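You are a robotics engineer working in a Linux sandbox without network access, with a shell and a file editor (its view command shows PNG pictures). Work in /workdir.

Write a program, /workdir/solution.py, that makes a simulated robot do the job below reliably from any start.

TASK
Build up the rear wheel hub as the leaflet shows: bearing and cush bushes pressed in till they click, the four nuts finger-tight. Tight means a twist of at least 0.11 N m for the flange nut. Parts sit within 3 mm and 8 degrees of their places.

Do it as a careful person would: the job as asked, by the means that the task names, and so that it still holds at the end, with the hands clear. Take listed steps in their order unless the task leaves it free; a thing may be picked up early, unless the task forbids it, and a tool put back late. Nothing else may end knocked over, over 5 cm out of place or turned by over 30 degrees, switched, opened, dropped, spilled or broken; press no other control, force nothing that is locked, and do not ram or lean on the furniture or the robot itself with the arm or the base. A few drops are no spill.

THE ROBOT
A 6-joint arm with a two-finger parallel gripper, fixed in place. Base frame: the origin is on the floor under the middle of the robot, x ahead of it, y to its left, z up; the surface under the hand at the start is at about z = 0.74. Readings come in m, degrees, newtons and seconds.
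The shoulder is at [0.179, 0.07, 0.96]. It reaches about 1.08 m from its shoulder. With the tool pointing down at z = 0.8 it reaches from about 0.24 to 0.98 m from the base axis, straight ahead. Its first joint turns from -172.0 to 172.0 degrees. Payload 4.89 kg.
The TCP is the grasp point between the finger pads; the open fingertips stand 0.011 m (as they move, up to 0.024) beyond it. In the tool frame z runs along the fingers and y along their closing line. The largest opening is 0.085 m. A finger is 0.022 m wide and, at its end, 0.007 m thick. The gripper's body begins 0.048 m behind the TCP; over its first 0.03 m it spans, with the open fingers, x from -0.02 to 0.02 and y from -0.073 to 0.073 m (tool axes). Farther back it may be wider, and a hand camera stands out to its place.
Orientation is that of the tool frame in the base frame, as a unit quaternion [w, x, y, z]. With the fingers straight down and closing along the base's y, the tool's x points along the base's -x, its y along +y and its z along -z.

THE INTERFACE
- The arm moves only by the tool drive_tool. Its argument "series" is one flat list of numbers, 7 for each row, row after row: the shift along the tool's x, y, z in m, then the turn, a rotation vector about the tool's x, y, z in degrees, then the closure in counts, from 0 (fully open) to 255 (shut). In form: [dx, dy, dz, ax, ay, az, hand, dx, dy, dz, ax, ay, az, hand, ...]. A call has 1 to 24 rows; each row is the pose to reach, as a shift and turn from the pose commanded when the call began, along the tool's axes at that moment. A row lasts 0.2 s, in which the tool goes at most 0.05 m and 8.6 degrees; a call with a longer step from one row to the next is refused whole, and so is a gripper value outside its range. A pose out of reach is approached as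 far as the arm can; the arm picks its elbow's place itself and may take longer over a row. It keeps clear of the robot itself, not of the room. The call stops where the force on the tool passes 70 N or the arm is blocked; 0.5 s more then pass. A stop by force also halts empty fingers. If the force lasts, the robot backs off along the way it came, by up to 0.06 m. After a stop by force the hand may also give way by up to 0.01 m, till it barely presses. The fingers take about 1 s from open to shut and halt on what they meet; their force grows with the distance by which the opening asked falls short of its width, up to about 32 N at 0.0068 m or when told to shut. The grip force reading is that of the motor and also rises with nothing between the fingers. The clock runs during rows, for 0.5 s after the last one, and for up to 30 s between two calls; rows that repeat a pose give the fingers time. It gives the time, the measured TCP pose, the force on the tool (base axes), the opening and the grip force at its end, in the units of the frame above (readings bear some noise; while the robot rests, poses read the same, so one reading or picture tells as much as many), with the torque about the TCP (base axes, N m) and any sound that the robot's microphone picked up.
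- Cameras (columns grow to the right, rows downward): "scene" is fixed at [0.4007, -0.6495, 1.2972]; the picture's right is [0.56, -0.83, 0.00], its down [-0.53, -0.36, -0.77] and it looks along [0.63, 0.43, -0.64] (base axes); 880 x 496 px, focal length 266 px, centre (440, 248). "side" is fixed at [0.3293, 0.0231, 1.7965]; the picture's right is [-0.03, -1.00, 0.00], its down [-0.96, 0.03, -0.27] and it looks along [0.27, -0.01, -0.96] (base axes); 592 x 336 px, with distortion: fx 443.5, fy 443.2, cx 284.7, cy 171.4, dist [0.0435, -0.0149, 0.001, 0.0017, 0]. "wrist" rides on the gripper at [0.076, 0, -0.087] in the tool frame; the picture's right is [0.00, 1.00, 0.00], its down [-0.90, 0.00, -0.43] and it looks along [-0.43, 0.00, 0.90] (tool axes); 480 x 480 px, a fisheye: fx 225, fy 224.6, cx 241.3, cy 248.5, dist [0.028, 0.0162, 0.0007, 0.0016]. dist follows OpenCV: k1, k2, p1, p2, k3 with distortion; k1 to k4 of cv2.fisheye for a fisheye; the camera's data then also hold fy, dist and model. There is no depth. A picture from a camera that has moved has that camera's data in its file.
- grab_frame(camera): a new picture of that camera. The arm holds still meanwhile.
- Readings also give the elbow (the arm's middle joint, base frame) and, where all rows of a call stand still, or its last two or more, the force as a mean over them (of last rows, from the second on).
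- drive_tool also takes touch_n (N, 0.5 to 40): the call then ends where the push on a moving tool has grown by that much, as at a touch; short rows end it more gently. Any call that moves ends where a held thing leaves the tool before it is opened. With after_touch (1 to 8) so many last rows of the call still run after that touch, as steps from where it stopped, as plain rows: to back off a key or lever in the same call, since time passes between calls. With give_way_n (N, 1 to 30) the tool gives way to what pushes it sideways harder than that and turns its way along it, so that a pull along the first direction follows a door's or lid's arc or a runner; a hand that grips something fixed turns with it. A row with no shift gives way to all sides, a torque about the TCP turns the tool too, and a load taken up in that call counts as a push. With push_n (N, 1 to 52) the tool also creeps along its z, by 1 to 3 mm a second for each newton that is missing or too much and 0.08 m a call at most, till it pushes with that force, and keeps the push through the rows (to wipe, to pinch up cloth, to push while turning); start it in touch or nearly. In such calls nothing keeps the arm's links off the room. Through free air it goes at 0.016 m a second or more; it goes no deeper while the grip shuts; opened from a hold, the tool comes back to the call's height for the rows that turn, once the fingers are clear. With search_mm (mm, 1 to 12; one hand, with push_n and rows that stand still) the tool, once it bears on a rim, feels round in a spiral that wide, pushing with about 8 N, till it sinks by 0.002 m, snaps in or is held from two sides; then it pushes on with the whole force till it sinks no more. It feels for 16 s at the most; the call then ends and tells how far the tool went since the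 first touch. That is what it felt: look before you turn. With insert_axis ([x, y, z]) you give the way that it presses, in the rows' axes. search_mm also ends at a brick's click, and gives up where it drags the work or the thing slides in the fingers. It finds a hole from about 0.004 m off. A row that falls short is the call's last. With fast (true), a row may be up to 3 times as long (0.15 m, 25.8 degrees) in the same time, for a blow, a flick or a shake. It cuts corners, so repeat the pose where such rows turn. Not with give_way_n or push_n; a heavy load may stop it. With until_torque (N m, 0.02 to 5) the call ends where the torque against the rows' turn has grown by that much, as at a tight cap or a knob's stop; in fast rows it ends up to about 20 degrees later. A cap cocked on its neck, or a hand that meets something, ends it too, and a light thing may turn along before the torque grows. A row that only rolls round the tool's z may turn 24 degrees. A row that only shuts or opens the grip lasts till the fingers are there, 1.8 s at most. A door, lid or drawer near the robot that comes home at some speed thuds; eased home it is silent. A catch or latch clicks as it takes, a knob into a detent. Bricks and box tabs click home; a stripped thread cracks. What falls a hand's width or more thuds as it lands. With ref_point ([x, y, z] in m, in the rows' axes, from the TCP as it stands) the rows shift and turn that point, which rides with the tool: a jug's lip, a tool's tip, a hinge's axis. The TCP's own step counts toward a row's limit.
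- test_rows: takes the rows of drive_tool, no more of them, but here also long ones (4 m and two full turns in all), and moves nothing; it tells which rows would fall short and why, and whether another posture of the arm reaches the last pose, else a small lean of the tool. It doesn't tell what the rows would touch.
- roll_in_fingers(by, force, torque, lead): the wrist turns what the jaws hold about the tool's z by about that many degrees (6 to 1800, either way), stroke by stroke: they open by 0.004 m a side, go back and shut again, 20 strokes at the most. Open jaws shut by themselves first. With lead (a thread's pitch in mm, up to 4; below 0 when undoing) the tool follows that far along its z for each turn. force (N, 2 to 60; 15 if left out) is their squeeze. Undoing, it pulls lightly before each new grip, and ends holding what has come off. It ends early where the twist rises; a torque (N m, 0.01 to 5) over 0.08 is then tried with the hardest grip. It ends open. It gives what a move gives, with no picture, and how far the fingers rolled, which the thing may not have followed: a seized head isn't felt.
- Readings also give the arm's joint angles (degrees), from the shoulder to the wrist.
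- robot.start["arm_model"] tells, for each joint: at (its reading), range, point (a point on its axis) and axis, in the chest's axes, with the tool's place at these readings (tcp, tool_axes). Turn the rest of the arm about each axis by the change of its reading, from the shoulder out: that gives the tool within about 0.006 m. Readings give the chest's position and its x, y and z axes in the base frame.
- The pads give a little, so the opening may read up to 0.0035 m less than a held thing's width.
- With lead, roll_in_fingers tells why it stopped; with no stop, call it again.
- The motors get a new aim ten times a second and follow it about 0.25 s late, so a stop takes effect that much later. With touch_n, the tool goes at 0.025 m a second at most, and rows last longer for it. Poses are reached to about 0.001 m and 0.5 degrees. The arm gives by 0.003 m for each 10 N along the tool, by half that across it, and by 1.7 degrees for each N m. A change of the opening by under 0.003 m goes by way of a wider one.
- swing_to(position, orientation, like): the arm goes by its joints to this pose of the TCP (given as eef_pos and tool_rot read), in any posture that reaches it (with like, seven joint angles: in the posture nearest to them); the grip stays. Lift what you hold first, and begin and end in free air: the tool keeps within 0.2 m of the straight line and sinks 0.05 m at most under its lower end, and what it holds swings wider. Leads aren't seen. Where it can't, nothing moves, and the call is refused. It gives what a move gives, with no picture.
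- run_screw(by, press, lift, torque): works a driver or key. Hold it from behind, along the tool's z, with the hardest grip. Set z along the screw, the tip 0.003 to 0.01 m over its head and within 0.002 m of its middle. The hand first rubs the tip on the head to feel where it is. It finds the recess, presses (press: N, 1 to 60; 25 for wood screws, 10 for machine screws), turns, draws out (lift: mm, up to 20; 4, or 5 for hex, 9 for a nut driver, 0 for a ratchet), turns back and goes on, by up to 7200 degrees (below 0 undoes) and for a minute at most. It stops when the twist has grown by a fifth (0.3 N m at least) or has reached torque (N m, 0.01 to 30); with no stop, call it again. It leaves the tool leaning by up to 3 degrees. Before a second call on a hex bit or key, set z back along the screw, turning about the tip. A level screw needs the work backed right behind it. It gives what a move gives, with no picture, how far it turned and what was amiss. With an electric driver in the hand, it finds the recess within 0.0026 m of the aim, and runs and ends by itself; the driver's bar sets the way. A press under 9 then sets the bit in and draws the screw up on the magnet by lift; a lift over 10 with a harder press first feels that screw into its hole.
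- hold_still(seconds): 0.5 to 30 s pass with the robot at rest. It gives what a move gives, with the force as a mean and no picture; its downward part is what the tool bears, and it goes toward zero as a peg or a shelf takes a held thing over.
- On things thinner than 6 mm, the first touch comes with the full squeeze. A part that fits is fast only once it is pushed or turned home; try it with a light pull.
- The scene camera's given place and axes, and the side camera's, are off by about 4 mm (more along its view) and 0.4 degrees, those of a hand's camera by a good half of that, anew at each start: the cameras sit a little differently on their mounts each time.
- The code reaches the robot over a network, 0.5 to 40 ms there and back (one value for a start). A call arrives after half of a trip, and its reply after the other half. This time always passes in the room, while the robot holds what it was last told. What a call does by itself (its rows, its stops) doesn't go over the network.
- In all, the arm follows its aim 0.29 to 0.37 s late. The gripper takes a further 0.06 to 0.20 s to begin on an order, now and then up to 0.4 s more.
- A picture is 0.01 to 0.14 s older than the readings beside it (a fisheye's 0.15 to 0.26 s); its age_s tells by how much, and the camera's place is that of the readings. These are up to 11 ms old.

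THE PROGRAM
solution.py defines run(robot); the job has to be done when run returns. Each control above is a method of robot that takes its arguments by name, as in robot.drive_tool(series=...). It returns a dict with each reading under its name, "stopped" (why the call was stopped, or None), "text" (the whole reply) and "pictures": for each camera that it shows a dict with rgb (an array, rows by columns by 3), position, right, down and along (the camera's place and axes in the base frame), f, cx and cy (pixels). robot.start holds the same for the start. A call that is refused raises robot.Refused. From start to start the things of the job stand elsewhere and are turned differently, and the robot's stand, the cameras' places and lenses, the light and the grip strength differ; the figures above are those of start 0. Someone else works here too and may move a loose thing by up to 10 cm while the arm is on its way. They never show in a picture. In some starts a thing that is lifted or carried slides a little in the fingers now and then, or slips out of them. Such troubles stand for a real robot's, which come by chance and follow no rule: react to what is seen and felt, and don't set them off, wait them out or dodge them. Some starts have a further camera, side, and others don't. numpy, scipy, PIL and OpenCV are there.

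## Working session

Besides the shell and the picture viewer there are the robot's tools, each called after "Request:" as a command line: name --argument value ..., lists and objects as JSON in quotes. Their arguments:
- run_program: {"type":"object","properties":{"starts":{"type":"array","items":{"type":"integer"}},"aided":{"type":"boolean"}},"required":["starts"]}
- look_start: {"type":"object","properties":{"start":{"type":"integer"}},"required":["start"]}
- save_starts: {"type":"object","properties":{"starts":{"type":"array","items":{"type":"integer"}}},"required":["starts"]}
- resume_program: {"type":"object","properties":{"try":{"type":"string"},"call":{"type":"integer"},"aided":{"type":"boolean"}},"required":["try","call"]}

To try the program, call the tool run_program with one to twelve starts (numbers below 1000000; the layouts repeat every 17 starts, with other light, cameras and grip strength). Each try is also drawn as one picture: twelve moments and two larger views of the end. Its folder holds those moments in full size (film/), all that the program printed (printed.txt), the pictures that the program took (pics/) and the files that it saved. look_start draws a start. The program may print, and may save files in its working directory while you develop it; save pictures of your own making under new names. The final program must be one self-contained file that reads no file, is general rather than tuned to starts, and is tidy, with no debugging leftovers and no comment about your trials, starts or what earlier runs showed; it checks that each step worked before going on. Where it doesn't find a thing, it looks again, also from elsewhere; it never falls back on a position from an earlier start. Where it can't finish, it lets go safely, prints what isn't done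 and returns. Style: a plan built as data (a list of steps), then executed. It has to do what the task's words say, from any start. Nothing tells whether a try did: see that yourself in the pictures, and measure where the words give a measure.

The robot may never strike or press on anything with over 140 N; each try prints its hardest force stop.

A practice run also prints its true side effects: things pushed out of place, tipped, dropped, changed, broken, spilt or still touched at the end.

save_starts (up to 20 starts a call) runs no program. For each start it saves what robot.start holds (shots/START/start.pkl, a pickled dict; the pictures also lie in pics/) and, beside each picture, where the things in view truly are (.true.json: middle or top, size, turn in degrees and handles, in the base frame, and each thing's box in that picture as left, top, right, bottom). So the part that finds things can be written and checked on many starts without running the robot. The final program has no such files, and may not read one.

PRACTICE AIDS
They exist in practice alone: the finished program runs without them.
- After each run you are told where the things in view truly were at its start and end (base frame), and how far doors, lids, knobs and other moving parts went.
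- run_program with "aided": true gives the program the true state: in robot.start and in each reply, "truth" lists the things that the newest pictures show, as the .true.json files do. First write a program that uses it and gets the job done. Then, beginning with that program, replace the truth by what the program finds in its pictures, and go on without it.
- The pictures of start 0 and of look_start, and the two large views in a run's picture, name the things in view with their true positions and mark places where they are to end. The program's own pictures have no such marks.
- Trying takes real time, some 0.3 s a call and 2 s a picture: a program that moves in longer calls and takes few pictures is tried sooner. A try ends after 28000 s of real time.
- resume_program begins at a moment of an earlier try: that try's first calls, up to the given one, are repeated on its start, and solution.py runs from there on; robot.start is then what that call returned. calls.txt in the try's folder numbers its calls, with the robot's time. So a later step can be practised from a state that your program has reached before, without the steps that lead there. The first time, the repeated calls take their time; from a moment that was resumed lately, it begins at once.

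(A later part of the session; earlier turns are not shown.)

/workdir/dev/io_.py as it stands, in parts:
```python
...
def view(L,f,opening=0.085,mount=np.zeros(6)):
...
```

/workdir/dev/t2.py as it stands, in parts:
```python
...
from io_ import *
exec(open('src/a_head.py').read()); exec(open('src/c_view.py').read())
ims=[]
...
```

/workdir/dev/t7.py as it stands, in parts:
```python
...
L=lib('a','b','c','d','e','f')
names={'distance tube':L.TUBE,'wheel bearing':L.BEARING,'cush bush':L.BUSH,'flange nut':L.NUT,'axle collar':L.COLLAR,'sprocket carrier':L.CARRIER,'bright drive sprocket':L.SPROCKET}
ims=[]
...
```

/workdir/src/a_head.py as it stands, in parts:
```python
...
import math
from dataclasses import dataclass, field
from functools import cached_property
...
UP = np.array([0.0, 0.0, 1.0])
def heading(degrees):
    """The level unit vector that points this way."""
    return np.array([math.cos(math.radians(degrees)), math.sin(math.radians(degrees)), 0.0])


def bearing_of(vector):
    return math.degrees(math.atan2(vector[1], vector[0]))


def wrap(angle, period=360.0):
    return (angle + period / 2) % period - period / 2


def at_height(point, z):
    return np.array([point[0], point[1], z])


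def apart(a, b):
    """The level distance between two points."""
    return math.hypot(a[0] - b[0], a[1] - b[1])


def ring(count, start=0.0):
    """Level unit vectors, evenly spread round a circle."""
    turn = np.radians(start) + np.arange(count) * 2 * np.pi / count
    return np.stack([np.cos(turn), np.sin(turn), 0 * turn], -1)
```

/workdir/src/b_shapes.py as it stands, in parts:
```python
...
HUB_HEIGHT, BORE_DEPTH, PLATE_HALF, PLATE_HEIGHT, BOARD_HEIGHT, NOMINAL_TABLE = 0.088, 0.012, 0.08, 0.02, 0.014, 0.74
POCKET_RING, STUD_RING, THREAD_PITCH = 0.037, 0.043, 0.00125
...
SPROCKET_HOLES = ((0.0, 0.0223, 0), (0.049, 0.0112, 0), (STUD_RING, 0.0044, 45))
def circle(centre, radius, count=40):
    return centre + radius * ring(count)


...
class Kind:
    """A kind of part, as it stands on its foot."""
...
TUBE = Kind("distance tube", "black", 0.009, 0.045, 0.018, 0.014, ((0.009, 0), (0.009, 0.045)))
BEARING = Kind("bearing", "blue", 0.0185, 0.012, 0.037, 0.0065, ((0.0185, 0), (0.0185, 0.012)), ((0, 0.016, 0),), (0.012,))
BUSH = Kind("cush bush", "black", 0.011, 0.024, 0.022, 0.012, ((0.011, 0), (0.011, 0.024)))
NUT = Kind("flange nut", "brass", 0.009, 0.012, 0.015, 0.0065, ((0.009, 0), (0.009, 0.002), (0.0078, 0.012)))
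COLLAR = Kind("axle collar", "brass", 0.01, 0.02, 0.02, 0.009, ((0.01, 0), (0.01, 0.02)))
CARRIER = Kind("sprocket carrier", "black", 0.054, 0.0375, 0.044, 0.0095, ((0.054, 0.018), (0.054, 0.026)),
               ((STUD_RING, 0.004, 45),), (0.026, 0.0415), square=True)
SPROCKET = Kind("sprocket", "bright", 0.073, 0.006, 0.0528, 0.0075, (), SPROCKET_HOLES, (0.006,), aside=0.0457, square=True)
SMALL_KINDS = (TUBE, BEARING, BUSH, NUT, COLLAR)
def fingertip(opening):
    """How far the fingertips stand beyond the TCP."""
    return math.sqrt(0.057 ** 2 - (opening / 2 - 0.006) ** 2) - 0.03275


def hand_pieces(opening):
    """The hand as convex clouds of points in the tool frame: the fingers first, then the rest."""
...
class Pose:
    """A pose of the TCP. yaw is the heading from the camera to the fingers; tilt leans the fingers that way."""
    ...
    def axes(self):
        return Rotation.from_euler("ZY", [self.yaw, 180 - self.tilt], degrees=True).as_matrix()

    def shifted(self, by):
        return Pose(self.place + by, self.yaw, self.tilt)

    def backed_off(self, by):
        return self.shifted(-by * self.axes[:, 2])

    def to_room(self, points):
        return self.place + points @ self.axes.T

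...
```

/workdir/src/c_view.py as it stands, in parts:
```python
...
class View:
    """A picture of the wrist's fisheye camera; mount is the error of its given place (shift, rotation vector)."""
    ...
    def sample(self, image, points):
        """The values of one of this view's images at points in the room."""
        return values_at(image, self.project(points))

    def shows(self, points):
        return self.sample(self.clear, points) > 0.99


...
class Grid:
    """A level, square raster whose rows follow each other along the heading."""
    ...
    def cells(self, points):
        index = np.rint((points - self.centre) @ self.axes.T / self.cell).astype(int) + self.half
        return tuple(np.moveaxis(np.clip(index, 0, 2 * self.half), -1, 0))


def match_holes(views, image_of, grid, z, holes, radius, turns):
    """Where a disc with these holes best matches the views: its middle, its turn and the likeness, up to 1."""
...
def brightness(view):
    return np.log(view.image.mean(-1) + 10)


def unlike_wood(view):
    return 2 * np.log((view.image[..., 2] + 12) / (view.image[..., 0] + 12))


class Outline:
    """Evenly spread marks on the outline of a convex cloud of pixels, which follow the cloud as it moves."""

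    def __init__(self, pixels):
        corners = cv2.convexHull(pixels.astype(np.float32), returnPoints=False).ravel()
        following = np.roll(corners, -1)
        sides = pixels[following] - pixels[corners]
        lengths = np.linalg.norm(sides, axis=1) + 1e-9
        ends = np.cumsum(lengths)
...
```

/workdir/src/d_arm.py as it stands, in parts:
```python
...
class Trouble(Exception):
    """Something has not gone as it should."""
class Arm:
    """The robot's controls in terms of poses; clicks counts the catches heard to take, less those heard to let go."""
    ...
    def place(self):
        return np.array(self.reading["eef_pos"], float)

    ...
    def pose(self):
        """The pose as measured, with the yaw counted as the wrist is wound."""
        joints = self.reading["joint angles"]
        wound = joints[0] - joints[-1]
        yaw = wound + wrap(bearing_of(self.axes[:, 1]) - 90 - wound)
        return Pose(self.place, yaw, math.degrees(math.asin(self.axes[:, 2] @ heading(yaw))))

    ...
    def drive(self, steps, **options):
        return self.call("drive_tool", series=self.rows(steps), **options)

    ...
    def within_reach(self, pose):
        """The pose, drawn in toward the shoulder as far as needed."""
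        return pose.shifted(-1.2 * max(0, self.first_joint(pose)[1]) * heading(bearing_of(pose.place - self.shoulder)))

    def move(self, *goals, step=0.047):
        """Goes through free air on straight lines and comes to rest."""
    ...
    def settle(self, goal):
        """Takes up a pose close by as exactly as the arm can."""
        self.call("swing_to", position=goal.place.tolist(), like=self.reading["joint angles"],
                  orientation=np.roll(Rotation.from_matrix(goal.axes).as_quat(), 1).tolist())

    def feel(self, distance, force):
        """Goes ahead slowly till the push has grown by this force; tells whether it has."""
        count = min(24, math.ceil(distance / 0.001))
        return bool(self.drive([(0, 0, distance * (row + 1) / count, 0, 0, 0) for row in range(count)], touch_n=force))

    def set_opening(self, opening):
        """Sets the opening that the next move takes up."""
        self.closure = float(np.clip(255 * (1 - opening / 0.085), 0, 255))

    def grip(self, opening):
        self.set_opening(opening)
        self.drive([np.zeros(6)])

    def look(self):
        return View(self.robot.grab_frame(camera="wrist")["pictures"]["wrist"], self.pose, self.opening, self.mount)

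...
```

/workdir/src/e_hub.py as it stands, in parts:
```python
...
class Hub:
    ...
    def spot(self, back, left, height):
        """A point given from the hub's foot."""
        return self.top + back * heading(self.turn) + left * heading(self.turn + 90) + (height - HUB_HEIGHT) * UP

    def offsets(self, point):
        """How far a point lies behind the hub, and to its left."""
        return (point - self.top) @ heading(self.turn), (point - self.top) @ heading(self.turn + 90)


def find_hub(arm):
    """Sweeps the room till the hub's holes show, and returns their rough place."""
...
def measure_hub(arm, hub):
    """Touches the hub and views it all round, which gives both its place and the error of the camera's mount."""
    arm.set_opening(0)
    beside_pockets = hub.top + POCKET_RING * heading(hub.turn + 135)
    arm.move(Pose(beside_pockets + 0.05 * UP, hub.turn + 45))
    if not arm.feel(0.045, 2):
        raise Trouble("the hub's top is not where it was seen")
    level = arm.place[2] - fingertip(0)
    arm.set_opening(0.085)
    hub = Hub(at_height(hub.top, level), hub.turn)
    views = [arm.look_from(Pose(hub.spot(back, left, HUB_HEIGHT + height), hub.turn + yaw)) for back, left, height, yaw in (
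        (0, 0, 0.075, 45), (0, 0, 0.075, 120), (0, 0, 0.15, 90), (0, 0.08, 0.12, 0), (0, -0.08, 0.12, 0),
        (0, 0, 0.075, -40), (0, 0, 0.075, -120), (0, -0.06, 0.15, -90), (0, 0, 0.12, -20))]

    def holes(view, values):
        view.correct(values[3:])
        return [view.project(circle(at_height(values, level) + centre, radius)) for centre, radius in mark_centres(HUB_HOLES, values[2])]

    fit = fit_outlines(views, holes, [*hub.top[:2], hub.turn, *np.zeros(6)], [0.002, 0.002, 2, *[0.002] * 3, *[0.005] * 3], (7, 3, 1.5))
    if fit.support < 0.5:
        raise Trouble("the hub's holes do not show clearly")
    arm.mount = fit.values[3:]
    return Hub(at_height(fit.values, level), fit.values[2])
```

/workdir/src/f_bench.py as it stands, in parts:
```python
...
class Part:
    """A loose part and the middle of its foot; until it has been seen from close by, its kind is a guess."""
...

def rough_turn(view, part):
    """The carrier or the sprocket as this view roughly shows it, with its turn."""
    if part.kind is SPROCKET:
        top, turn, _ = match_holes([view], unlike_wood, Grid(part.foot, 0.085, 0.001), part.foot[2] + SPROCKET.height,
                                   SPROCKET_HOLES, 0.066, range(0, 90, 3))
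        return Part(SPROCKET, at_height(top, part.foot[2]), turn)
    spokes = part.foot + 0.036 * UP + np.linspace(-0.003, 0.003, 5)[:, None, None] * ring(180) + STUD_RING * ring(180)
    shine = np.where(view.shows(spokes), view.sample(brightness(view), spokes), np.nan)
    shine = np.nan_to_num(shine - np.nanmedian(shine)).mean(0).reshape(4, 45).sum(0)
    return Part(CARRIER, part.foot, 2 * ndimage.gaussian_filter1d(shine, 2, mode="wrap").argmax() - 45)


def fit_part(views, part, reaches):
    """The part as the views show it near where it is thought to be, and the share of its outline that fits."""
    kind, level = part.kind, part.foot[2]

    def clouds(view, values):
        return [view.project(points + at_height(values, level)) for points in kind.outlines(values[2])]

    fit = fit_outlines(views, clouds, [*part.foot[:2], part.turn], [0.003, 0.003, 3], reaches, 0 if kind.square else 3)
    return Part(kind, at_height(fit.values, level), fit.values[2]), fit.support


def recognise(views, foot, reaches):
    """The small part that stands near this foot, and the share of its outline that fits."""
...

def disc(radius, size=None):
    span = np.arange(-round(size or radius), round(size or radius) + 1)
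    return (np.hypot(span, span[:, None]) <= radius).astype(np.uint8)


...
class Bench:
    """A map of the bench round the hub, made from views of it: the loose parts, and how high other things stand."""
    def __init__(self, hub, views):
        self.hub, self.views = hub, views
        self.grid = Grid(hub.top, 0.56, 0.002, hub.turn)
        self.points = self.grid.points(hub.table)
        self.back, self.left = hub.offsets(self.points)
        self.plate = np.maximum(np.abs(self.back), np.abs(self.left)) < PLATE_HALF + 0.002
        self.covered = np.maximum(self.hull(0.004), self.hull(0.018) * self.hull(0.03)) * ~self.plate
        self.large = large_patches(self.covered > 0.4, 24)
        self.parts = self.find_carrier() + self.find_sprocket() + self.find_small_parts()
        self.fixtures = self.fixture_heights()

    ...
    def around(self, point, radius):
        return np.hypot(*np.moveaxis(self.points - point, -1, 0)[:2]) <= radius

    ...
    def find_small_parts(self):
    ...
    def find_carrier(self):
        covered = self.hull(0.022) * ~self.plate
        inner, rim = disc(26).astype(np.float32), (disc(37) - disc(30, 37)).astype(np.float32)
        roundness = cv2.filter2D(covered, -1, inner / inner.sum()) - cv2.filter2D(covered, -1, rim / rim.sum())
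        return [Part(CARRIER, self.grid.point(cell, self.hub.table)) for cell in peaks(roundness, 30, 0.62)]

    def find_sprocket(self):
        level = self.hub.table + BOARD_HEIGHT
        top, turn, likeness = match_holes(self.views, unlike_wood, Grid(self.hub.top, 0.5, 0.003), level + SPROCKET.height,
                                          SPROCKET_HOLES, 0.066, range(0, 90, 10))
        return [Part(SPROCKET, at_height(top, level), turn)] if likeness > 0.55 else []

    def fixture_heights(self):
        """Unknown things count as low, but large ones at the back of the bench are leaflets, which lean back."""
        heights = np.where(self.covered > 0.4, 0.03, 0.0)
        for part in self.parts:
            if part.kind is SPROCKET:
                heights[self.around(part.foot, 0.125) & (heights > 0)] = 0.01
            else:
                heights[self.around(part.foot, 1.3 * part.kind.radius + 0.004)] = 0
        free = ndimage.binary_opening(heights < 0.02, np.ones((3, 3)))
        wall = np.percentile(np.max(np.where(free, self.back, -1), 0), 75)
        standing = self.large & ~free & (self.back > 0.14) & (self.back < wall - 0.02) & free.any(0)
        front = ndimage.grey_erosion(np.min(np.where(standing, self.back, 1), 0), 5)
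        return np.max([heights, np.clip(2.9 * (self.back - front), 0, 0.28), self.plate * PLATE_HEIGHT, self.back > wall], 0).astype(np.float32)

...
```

View /workdir/v/a.png

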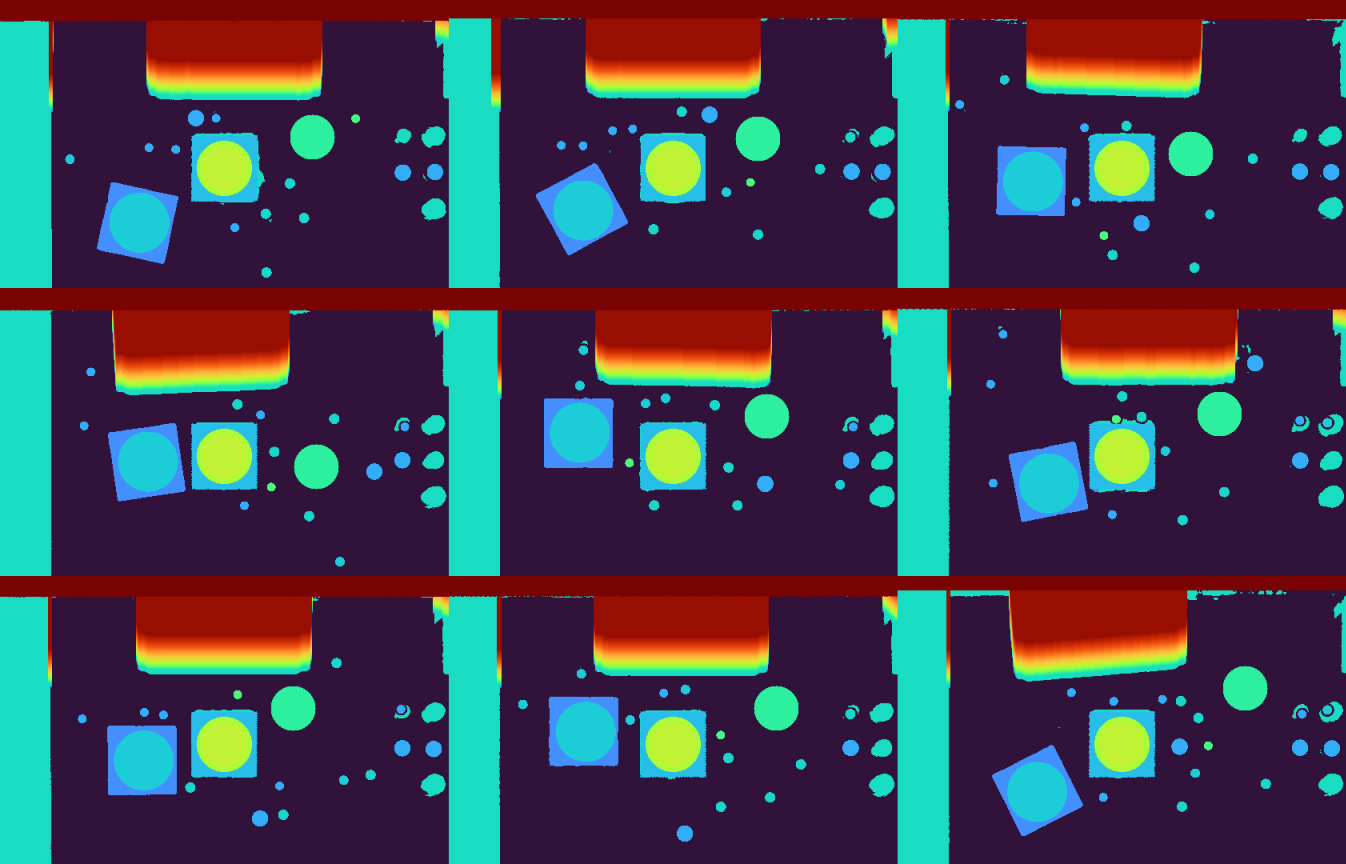

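```bash
cd /workdir && python3 - <<'E'
s=open('src/c_view.py').read()
old=s[s.index("def unlike_wood"):s.index("class Outline")]
s=s.replace(old,'''def greyness(view):
    return -2 * np.linalg.norm(view.tint - (0.23, 0.17), axis=-1)


''')
open('src/c_view.py','w').write(s)
s=open('src/f_bench.py').read()
old=s[s.index("def rough_turn"):s.index("def fit_part")]
s=s.replace(old,'')
s=s.replace("def disc(",'''def find_sprocket(views, grid, table):
    """The sprocket, on its board or on the bare table, and its likeness."""
    top, turn, likeness = max((match_holes(views, greyness, grid, table + rest + SPROCKET.height, SPROCKET_HOLES, 0.066,
                                           np.arange(0, 90, 3000 * grid.cell)) for rest in (BOARD_HEIGHT, 0)), key=lambda match: match[2])
    return Part(SPROCKET, top - SPROCKET.height * UP, turn), likeness


def turn_of_carrier(view, foot):
    """The rough turn of the carrier, from where its studs shine."""
    rings = foot + 0.036 * UP + (STUD_RING + np.linspace(-0.003, 0.003, 5))[:, None, None] * ring(180)
    shine = np.where(view.shows(rings), view.sample(brightness(view), rings), np.nan)
    shine = np.nan_to_num(shine - np.nanmedian(shine)).mean(0).reshape(4, 45).sum(0)
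    return 2 * ndimage.gaussian_filter1d(shine, 2, mode="wrap").argmax() - 45


def examine(view, part, table):
    """What a close view shows where this part is thought to be, and the share of its outline that fits."""
    reaches = (8, 3, 1.5)
    if part.kind is SPROCKET:
        return fit_part([view], find_sprocket([view], Grid(part.foot, 0.085, 0.001), table)[0], reaches[1:])
    if part.kind is CARRIER:
        foot = fit_part([view], Part(CARRIER_DISC, part.foot), reaches)[0].foot
        return fit_part([view], Part(CARRIER, foot, turn_of_carrier(view, foot)), reaches[1:])
    return recognise([view], part.foot, reaches)


def disc(''',1)
old=s[s.index("    def find_sprocket(self)"):s.index("    def fixture_heights")]
s=s.replace(old,'')
s=s.replace('''        self.parts = self.find_carrier() + self.find_sprocket() + self.find_small_parts()
''','''        sprocket, likeness = find_sprocket(views, Grid(hub.top, 0.5, 0.003), hub.table)
        self.parts = self.find_carrier() + [sprocket] * int(likeness > 0.55) + self.find_small_parts()
''')
s=s.replace("& free.any(0)","& (free.mean(0) > 0.2)")
s=s.replace("reaches, 0 if kind.square else 3)","reaches, 0 if kind.marks else 3)")
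s+='''
    def free_spot(self, tiers):
        """A roomy place within easy reach, not far from the hub."""
        room = ndimage.distance_transform_edt(self.heights(tiers, None) == 0) * self.grid.cell
        easy = self.around(np.zeros(3), 0.8) & ~self.around(np.zeros(3), 0.42) & (self.back < 0.05)
        merit = np.where(easy, np.minimum(room, 0.11) - 0.1 * np.hypot(self.back, self.left), -1)
        return self.grid.point(np.unravel_index(merit.argmax(), merit.shape), self.hub.table)
'''
open('src/f_bench.py','w').write(s)
s=open('src/b_shapes.py').read()
s=s.replace('''SPROCKET = Kind("sprocket", "bright", 0.073, 0.006, 0.0528, 0.0075''','''CARRIER_DISC = replace(CARRIER, marks=())
SPROCKET = Kind("sprocket", "bright", 0.073, 0.006, 0.0528, 0.007''')
open('src/b_shapes.py','w').write(s)
s=open('src/a_head.py').read()
s=s.replace("import dataclass, field","import dataclass, replace")
open('src/a_head.py','w').write(s)
s=open('src/d_arm.py').read()
old=s[s.index("    def feel"):s.index("    def set_opening")]
s=s.replace(old,'''    def feel(self, shift, force, step=0.001):
        """Makes this shift slowly till the push has grown by this force; tells whether it has."""
        count = min(24, math.ceil(np.linalg.norm(shift) / step))
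        return bool(self.drive([(*(shift @ self.axes) * (row + 1) / count, 0, 0, 0) for row in range(count)], touch_n=force))

''')
open('src/d_arm.py','w').write(s)
s=open('src/e_hub.py').read()
s=s.replace("arm.feel(0.045, 2)","arm.feel(-0.045 * UP, 2)")
open('src/e_hub.py','w').write(s)
E
cat > src/g_job.py <<'E'


# ---------------------------------------------------------------- fetching parts

TRAVEL_HEIGHT, AISLE, FINGER_PLAY = 0.19, 0.1, 0.014
CAMERA_PLACE = np.array([0.076, 0, -0.087])


@dataclass
class Held:
    """A part in the fingers: its foot in the tool frame, its turn less the tool's yaw, and the tilt that keeps it upright."""
    kind: Kind
    foot: np.ndarray
    turn: float
    tilt: float

    def pose_for(self, foot, yaw):
        pose = Pose(foot, yaw, self.tilt)
        return pose.shifted(-pose.axes @ self.foot)


def hover_over(grasp, kind):
    return grasp.backed_off(0.05 + 0.75 * min(kind.radius, 0.054))


class Workplace:
    """The arm at the bench: it knows the hub, what lies about, what it holds and which tries have failed where."""

    def __init__(self, robot):
        self.arm = Arm(robot)
        self.hub = self.bench = self.held = None
        self.tiers = [(0.069, 0.08), (0.056, HUB_HEIGHT + 0.002)]
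        self.failures = []

    def travel(self, goal):
        """Goes to a pose over everything on the bench, keeping in front of the leaflets on the way."""
        def above(pose):
            return self.arm.within_reach(pose.shifted(max(0, self.hub.table + TRAVEL_HEIGHT - pose.place[2]) * UP))

        def in_aisle(pose):
            return self.arm.within_reach(pose.shifted(-max(0, self.hub.offsets(pose.place)[0] - AISLE) * heading(self.hub.turn)))

        start, end = above(self.arm.pose), above(goal)
        self.arm.move(start, in_aisle(start), in_aisle(end), end, self.arm.within_reach(goal))

    def survey(self):
        self.arm.set_opening(0.085)
        views = []
        for back, left, tilt in ((0.06, 0, 10), (0.06, 0.3, 10), (-0.11, 0.3, 5), (-0.11, 0, 5), (-0.11, -0.3, 5), (0.06, -0.3, 10)):
            self.travel(Pose(self.hub.spot(back, left, 0.28), self.hub.turn, tilt))
            views.append(self.arm.look())
        self.bench = Bench(self.hub, views)
        LOG("survey", self)

    def failed_yaws(self, part):
        return [yaw for foot, yaw in self.failures if apart(foot, part.foot) < 0.02]

    def grasp_pose(self, part, yaw, tilt):
        kind = part.kind
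        line = max(part.foot[2] + kind.height - kind.depth, self.hub.table + 0.001)
        pose = Pose(at_height(part.foot, line), yaw, tilt)
        return pose.shifted(pose.axes @ [-0.011 * math.sin(math.radians(tilt)), kind.aside, -fingertip(kind.width)])

    def plan_grasp(self, part, tilt_sets=((0,), (8, -8, 15, -15, 22, -22), (30, -30, 38, -38, 45, -45))):
        """The most upright grasp at which the hand is clear of everything else, with a good view of the part on the way."""
        kind, grid, table = part.kind, self.bench.grid, self.hub.table
        heights = self.bench.heights(self.tiers, part)
        margins = [cv2.dilate(heights + 0.002 * cells * (heights > 0.03), disc(cells)) for cells in (1, 3, 6)]
        hand = np.concatenate(hand_pieces(kind.width + FINGER_PLAY))
        slack = np.where(hand[:, 2] < -0.03, 0.006, 0.0)
        facing, current, failed = bearing_of(part.foot), self.arm.pose.yaw, self.failed_yaws(part)
        yaws = part.turn + np.arange(-360, 361, 90) if kind.square else round(facing, -1) + np.arange(-180, 181, 10)

        def cost(grasp):
            if not self.arm.reaches(grasp):
                return math.inf
            hover = self.arm.within_reach(hover_over(grasp, kind))
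            points = np.array([pose.to_room(hand) for pose in (grasp, grasp.backed_off(0.025), hover)])
            room = sum(np.all(points[..., 2] - table - slack > margin[grid.cells(points)]) for margin in margins)
            rim = circle(part.foot + 0.004 * UP, kind.radius + 0.002, 8)
            rays = rim + np.linspace(0.05, 1, 30)[:, None, None] * (hover.to_room(CAMERA_PLACE) - rim)
            hidden = np.any(rays[..., 2] - table < heights[grid.cells(rays)], 0).mean()
            return ((math.inf, 1.5, 0.4, 0)[room] + 2 * hidden + abs(grasp.tilt) / 15 + abs(grasp.yaw - self.hub.turn) / 600
                    + min(abs(grasp.yaw - current), 20) / 100 + sum(3 * max(0, 1 - abs(grasp.yaw - yaw) / 50) for yaw in failed))

        for tilts in tilt_sets:
            best, grasp = min(((cost(grasp), grasp) for grasp in (self.grasp_pose(part, yaw, tilt) for yaw in yaws for tilt in tilts)),
                              key=lambda option: option[0])
            if best < math.inf:
                return grasp
        self.failures.append((part.foot, math.inf))
        raise Trouble(f"the hand cannot get at the {kind.name}")

    def hover(self, grasp, kind):
        self.arm.set_opening(kind.width + FINGER_PLAY)
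        goal, now = self.arm.within_reach(hover_over(grasp, kind)), self.arm.pose
        if np.linalg.norm(goal.place - now.place) > 0.03 or math.hypot(goal.yaw - now.yaw, goal.tilt - now.tilt) > 15:
            self.travel(goal)

    def fail_at(self, part, why):
        self.failures.append((part.foot, self.arm.pose.yaw))
        raise Trouble(why)

    def choose(self, kind):
        """The likeliest part of this kind; the farther along the bench a thing lies, the likelier it is of another kit."""
        if self.bench is None:
            self.survey()
        parts = [part for part in self.bench.parts if part.kind is kind or not (part.known or kind.square or part.kind.square)
                 and part.kind.colour == kind.colour]
        if not parts:
            raise Trouble(f"no {kind.name} is to be seen")
        return min(parts, key=lambda part: abs(self.hub.offsets(part.foot)[1]) + 0.12 * (part.kind is not kind and kind.colour != "brass")
                   + 0.3 * (part.kind is not kind and kind is TUBE) + 0.1 * len(self.failed_yaws(part)))

    def inspect(self, part):
        """Looks at a part from close by and corrects the map."""
        self.hover(self.plan_grasp(part), part.kind)
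        found, support = examine(self.arm.look(), part, self.hub.table)
        LOG("inspect", self, part, found, support)
        if support < 0.5:
            self.fail_at(part, f"the {part.kind.name} is not where it was seen")
        part.kind, part.foot, part.turn, part.known = found.kind, found.foot, found.turn, True

    def take(self, part):
        arm, kind = self.arm, part.kind
        grasp = self.plan_grasp(part)
        self.hover(grasp, kind)
        approach = grasp.backed_off(kind.depth + 0.008)
        arm.set_opening(kind.width + FINGER_PLAY)
        arm.move(approach)
        arm.settle(approach)
        if arm.feel(grasp.place - approach.place, 4, 0.003) and np.linalg.norm(arm.place - grasp.place) > 0.002:
            arm.move(hover_over(grasp, kind))
            self.fail_at(part, f"the fingers met something at the {kind.name}")
        arm.grip(0)
        if abs(arm.opening - kind.width) > 0.0035:
            arm.grip(kind.width + FINGER_PLAY)
            self.fail_at(part, f"the fingers missed the {kind.name}")
        foot = (part.foot - arm.place) @ arm.axes
        self.held = Held(kind, np.array([foot[0], -kind.aside, foot[2]]), part.turn - arm.pose.yaw, grasp.tilt)
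        self.bench.parts.remove(part)
        LOG("took", self, grasp)
        arm.move(arm.within_reach(arm.pose.shifted(0.03 * UP)))
        self.check_hold()

    def check_hold(self):
        kind = self.held.kind
        if self.arm.opening < kind.width - 0.005:
            self.held = None
            raise Trouble(f"the {kind.name} has slipped out of the fingers")

    def let_go(self):
        """Opens the fingers a little and draws them back."""
        width, self.held = self.held.kind.width, None
        self.arm.grip(width + 0.01)
        self.arm.move(self.arm.pose.backed_off(0.035))

    def put_down(self):
        """Sets what is held on a free place of the table."""
        part = Part(self.held.kind, self.bench.free_spot(self.tiers), self.hub.turn + self.held.turn, True)
        pose = self.held.pose_for(part.foot, self.plan_grasp(part, [(self.held.tilt,)]).yaw)
        self.travel(pose.shifted(0.02 * UP))
        self.arm.feel(-0.035 * UP, 2)
        self.check_hold()
        self.let_go()
        self.bench.parts.append(part)
        return part

    def fetch(self, kind):
        """Ends with a part of this kind held upright; one that can only be had at a slant is first moved to a better place."""
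        while True:
            part = self.choose(kind)
            self.inspect(part)
            if part.kind is kind:
                break
        self.take(part)
        if self.held.tilt:
            part = self.put_down()
            self.inspect(part)
            self.take(part)
            if self.held.tilt or self.held.kind is not kind:
                raise Trouble(f"the {kind.name} cannot be held upright")
E
cat > src/h_steps.py <<'E'


# ---------------------------------------------------------------- fitting parts


@dataclass(frozen=True)
class Step:
    """A part and its place: so far from the hub's axis, that way from the hub's turn; heights count from the hub's top."""
    name: str
    kind: Kind
    finish: object
    mouth: float      # where the part's foot meets what it goes into
    entered: float    # where the foot is safely in
    lowest: float     # how far the hand brings the foot down
    seated: float     # the part's top when it is home
    spread: float = 0.0
    way: float = 0.0
    tier: tuple = ()  # (radius, height) of what the hand must keep clear of afterwards

    def point(self, hub, height):
        return hub.top + self.spread * heading(hub.turn + self.way) + height * UP


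def insert(work, step):
    """Brings the part that is held over its place and lowers it in."""
    arm, hub, held = work.arm, work.hub, work.held
    yaw = hub.turn - wrap(held.turn, 90) * held.kind.square
    work.travel(held.pose_for(step.point(hub, step.mouth + 0.012), yaw))
    work.check_hold()
    LOG("inhand", work, step)
    start = step.mouth + 0.003
    arm.settle(held.pose_for(step.point(hub, start), yaw))
    arm.feel((step.lowest - start) * UP, 2 if held.kind is NUT else 5, 0.0005 if held.kind is NUT else 0.0015)
    reached = (arm.place + arm.axes @ held.foot - hub.top)[2]
    LOG("lowered", work, step, reached)
    work.check_hold()
    if reached > step.entered:
        raise Trouble(f"the {step.name} does not go in")


def press(work, point, force, yaw=None):
    """Presses with shut fingers on something whose top should be at this point; returns how much higher it is."""
    arm = work.arm
    pose = Pose(point + fingertip(0) * UP, arm.pose.yaw if yaw is None else yaw)
    arm.set_opening(0)
    arm.move(Pose(at_height(pose.place, max(arm.place[2], pose.place[2] + 0.02)), pose.yaw))
    arm.grip(0)
    arm.feel(pose.place - arm.place - 0.01 * UP, force, 0.002)
    excess = arm.place[2] - pose.place[2]
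    arm.move(pose.shifted(0.035 * UP))
    return excess


def drop_in(work, step):
    work.let_go()
    excess = press(work, step.point(work.hub, step.seated), 4)
    LOG("top", work, step, excess)
    if abs(excess) > 0.0015:
        raise Trouble(f"the {step.name} does not sit right")


def press_in(work, step):
    work.let_go()
    before = work.arm.clicks
    for force in (14, 25, 38):
        excess = press(work, step.point(work.hub, step.seated), force)
        LOG("top", work, step, excess)
        if work.arm.clicks > before and abs(excess) < 0.001:
            return
    raise Trouble(f"the {step.name} has not clicked")


def lay_on(work, step):
    work.let_go()
    excess = press(work, work.hub.top + 0.033 * heading(work.arm.pose.yaw + 90) + step.seated * UP, 4)
    LOG("top", work, step, excess)
    if abs(excess) > 0.0015:
        raise Trouble(f"the {step.name} does not sit right")


def screw_on(work, step):
    """Turns the nut down stroke by stroke, the wrist following its thread, till the twist tells that it is tight."""
    arm = work.arm
    work.held, turned = None, 0.0

    def roll(by, rate, lead=THREAD_PITCH, **options):
        count, before = math.ceil(abs(by) / rate), arm.pose.yaw
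        stopped = arm.drive([(0, 0, lead * angle / 360, 0, 0, angle) for angle in np.arange(1, count + 1) * by / count], **options)
        return stopped, before - arm.pose.yaw

    for _ in range(12):
        room = 160 - arm.reading["joint angles"][-1]
        stopped, by = roll(room, 23.9 if turned + room < 1900 else room / 24, until_torque=0.15)
        turned += by
        LOG("stroke", work, step, turned, stopped)
        if stopped:
            break
        arm.grip(0.024)
        roll(-300, 23.9, 0)
        arm.grip(0)
    else:
        raise Trouble(f"the {step.name} does not get tight")
    arm.grip(0.024)
    arm.move(arm.pose.backed_off(0.035))


PLAN = [
    Step("distance tube", TUBE, drop_in, -0.012, -0.018, -0.029, -0.012),
    Step("bearing", BEARING, press_in, 0, -0.001, -0.005, 0),
    *[Step(f"cush bush {count + 1}", BUSH, press_in, 0, -0.001, -0.0105, 0.002, POCKET_RING, 90 * count) for count in range(4)],
    Step("sprocket carrier", CARRIER, drop_in, 0.002, -0.014, -0.02, 0.0215, tier=(0.056, 0.116)),
    Step("sprocket", SPROCKET, lay_on, 0.0255, 0.024, 0.017, 0.016, tier=(0.075, 0.106)),
    *[Step(f"flange nut {count + 1}", NUT, screw_on, 0.0255, 0.0247, 0.02, 0.028, STUD_RING, way, (0.056, 0.118))
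      for count, way in enumerate((45, 225, 135, 315))],
    Step("axle collar", COLLAR, drop_in, 0.0215, 0.0165, 0.011, 0.034),
]


def carry_out(work, step):
    for attempt in range(6):
        try:
            work.fetch(step.kind)
            insert(work, step)
            step.finish(work, step)
            work.tiers += [step.tier] * bool(step.tier)
            return
        except Trouble as trouble:
            print(f"{step.name}: {trouble}")
            LOG("trouble", work)
            if work.held:
                work.arm.move(work.arm.pose.shifted(0.03 * UP))
                work.put_down()
            work.bench = None
    raise Trouble("too many tries have failed")


def run(robot):
    work = Workplace(robot)
    LOG("begin", work)
    left = list(PLAN)
    try:
        work.hub = measure_hub(work.arm, find_hub(work.arm))
        while left:
            carry_out(work, left[0])
            left.pop(0)
    except Trouble as trouble:
        print(f"Stopped: {trouble}. Not done: {', '.join(step.name for step in left)}.")
    if work.hub:
        work.travel(Pose(work.hub.spot(-0.1, 0, 0.25), work.hub.turn))
    LOG("end", work)
E
cat > dev/log.py <<'E'


# ---- development log
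import pickle
np.set_printoptions(precision=4, suppress=True, linewidth=200)
_NAMES = {'distance tube': TUBE, 'wheel bearing': BEARING, 'cush bush': BUSH, 'flange nut': NUT, 'axle collar': COLLAR, 'sprocket carrier': CARRIER, 'bright drive sprocket': SPROCKET}
_S = dict(log=None, shots=[], truth=[], n=0)
_print = print
def _w(*a):
    if _S['log'] is None: _S['log'] = open('log.txt', 'w')
    _print(*[round(float(x), 2) if isinstance(x, (float, np.floating)) else x for x in a], file=_S['log'], flush=True)
def print(*a):
    _w('PRINT', *a); _print(*a)
def _mm(v): return (np.asarray(v) * 1000).round(1).tolist()
_call = Arm.call
def _logged(self, control, **k):
    r = _call(self, control, **k)
    _S['n'] += 1
    if self.reading.get('heard'): _w('      heard', self.reading['heard'], 'at', self.reading['clock'])
    if r and 'as much as was ask' not in r: _w('      stop:', r[:150])
    return r
Arm.call = _logged
def _look(self):
    r = self.robot.grab_frame(camera='wrist')
    _S['n'] += 1
    _S['truth'] = r.get('truth', [])
    _S['pic'] = r['pictures']['wrist']
    return View(r['pictures']['wrist'], self.pose, self.opening, self.mount)
Arm.look = _look
def _true(p, kind=None):
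    T = [t for t in _S['truth'] if t['name'] in _NAMES and (kind is None or _NAMES[t['name']] is kind)]
    return min(T, key=lambda t: math.dist(t['centre'], p), default=None)
def _keep(tag, work, **k):
    a = work.arm
    _S['shots'].append(dict(tag=tag, pic=_S['pic'], place=a.place, axes=a.axes, yaw=a.pose.yaw, tilt=a.pose.tilt, opening=a.opening, mount=a.mount, top=work.hub.top, turn=work.hub.turn, truth=_S['truth'], clock=a.reading['clock'], **k))
    with open('shots.pkl', 'ab') as f: pickle.dump(_S['shots'].pop(), f)
def LOG(tag, work, *a):
    arm = work.arm; t = '%5.0f #%d %s' % (arm.reading['clock'], _S['n'], tag)
    if tag == 'survey':
        _w(t, 'hub', work.hub.top, work.hub.turn, [p.kind.name[-4:] for p in work.bench.parts])
    elif tag == 'inspect':
        part, found, support = a
        T = _true((found or part).foot)
        _keep(tag, work, kind=part.kind.name, foot=part.foot, pturn=part.turn)
        _w(t, part.kind.name, '->', found and found.kind.name, support, 'yaw/tilt', round(arm.pose.yaw), round(arm.pose.tilt), 'at', (found or part).foot[:2], 'turn', found and found.turn,
           *(['| true', T['name'], _mm((found or part).foot[:2] - T['centre'][:2]), T['yaw'], T['tilt']] if T else []))
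    elif tag == 'took':
        _w(t, work.held.kind.name, 'opening', arm.opening, 'foot', _mm(work.held.foot), 'off', _mm(arm.place - a[0].place), 'yaw/tilt', a[0].yaw, a[0].tilt)
    elif tag == 'inhand':
        arm.look(); h = work.held
        foot = arm.place + arm.axes @ h.foot
        _keep(tag, work, kind=h.kind.name, foot=foot, pturn=arm.pose.yaw + h.turn, hfoot=h.foot)
        T = _true(foot, h.kind)
        _w(t, 'opening', arm.opening, *(['true-thought', _mm((np.array(T['centre']) - foot - (T['size'][2] / 2 if T['tilt'] < 45 else 0) * UP) @ arm.axes), 'turn', wrap(T['yaw'] - arm.pose.yaw - h.turn, 90) * h.kind.square, 'tilt', T['tilt']] if T else []))
    elif tag == 'lowered':
        h = work.held
        _w(t, a[0].name, 'reached', a[1] * 1000, 'off', _mm(arm.place + arm.axes @ h.foot - a[0].point(work.hub, a[1]))[:2], 'F', arm.reading['contact_force'])
    elif tag == 'top':
        _w(t, a[0].name, 'excess', a[1] * 1000, 'clicks', arm.clicks)
    elif tag == 'stroke':
        r = arm.reading
        _w(t, round(a[1]), _mm(arm.place - a[0].point(work.hub, 0)), 'lean', _mm(arm.axes[:2, 2]), 'F', r['contact_force'], 'T', r['torque'], 'op', r['opening'], 'STOP' if a[2] else '')
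    elif tag in ('trouble', 'end') and work.hub:
        arm.look(); _keep(tag, work)
        _w(t, 'clicks', arm.clicks, [(x['name'][-4:], x['centre'], x['tilt']) for x in _S['truth'] if x['name'] in _NAMES and (x['tilt'] > 2 or tag == 'end' and apart(x['centre'], work.hub.top) > 0.06)])
    else:
        _w(t, *a)
E
cat > dev/build.sh <<'E'
#!/bin/bash
cd /workdir
if [ "$1" = final ]; then cat src/[a-z]_*.py | grep -v '^ *LOG(' > solution.py; else cat src/[a-z]_*.py dev/log.py $1 > solution.py; fi
python3 -c "import solution" && wc -l solution.py
E
chmod +x dev/build.sh; dev/build.sh; python3 dev/t7.py 2>&1 | grep -o "^[0-9]* [0-9.]*s\|spro [0-9.]*\|MISSED.\{6\}\|Error.*" | tr '\n' ' '
```

```text
1077 solution.py
34 10.6s spro 2.4 35 11.0s spro 5.1 36 11.7s spro 3.7 37 11.7s spro 4.0 38 11.2s spro 3.0 44 10.7s spro 4.0 45 10.8s spro 4.9 47 9.9s spro 3.2 49 8.8s spro 2.4 50 10.9s spro 2.1 
```

Request:
run_program --starts '[34]' --aided true

```text
start 34: the program ran to its end; ended at 810 s after 434 calls; force stops 0; side effects: none; picture: runs/021_start34/film.png
truly, at the start (base frame, m): distance tube middle [0.573, 0.119, 0.762], turned 179.0 degrees; sprocket carrier middle [0.508, -0.167, 0.761], turned 142.0 degrees; bright drive sprocket middle [0.653, 0.279, 0.757], turned -101.0 degrees; axle collar middle [0.8, 0.02, 0.75], turned -29.0 degrees; wheel bearing middle [0.532, -0.003, 0.746], turned 23.0 degrees; cush bush middle [0.632, -0.287, 0.752], turned 141.0 degrees; cush bush middle [0.639, -0.094, 0.752], turned -60.0 degrees; cush bush middle [0.538, -0.29, 0.752], turned 73.0 degrees; cush bush middle [0.687, -0.324, 0.752], turned 177.0 degrees; flange nut middle [0.796, 0.221, 0.746], turned 138.0 degrees; flange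 nut middle [0.824, 0.332, 0.746], turned 76.0 degrees; flange nut middle [0.854, 0.273, 0.746], turned -118.0 degrees; flange nut middle [0.719, -0.157, 0.746], turned -147.0 degrees
truly, at the end (base frame, m): distance tube middle [0.66, 0.03, 0.793], turned -165.0 degrees; sprocket carrier middle [0.66, 0.03, 0.833], turned 179.0 degrees; bright drive sprocket middle [0.66, 0.03, 0.841], turned -90.0 degrees; axle collar middle [0.66, 0.029, 0.852], turned -69.0 degrees; wheel bearing middle [0.66, 0.03, 0.822], turned -164.0 degrees; cush bush middle [0.66, 0.067, 0.818], turned 145.0 degrees; cush bush middle [0.697, 0.03, 0.818], turned -111.0 degrees; cush bush middle [0.623, 0.03, 0.818], turned 80.0 degrees; cush bush middle [0.66, -0.007, 0.818], turned -179.0 degrees; flange nut middle [0.63, 0.0, 0.85], turned 138.0 degrees; flange nut middle [0.69, -0.001, 0.85], turned 136.0 degrees; flange nut middle [0.63, 0.06, 0.85], turned -44.0 degrees; flange nut middle [0.691, 0.06, 0.85], turned 98.0 degrees; sprocket board middle [0.653, 0.279, 0.747], turned -101.0 degrees; hub leaflet middle [0.941, 0.03, 0.873], turned -90.0 degrees
bearing: the bearing is not where it was seen
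bearing: the bearing is not where it was seen
bearing: the bearing is not where it was seen
```

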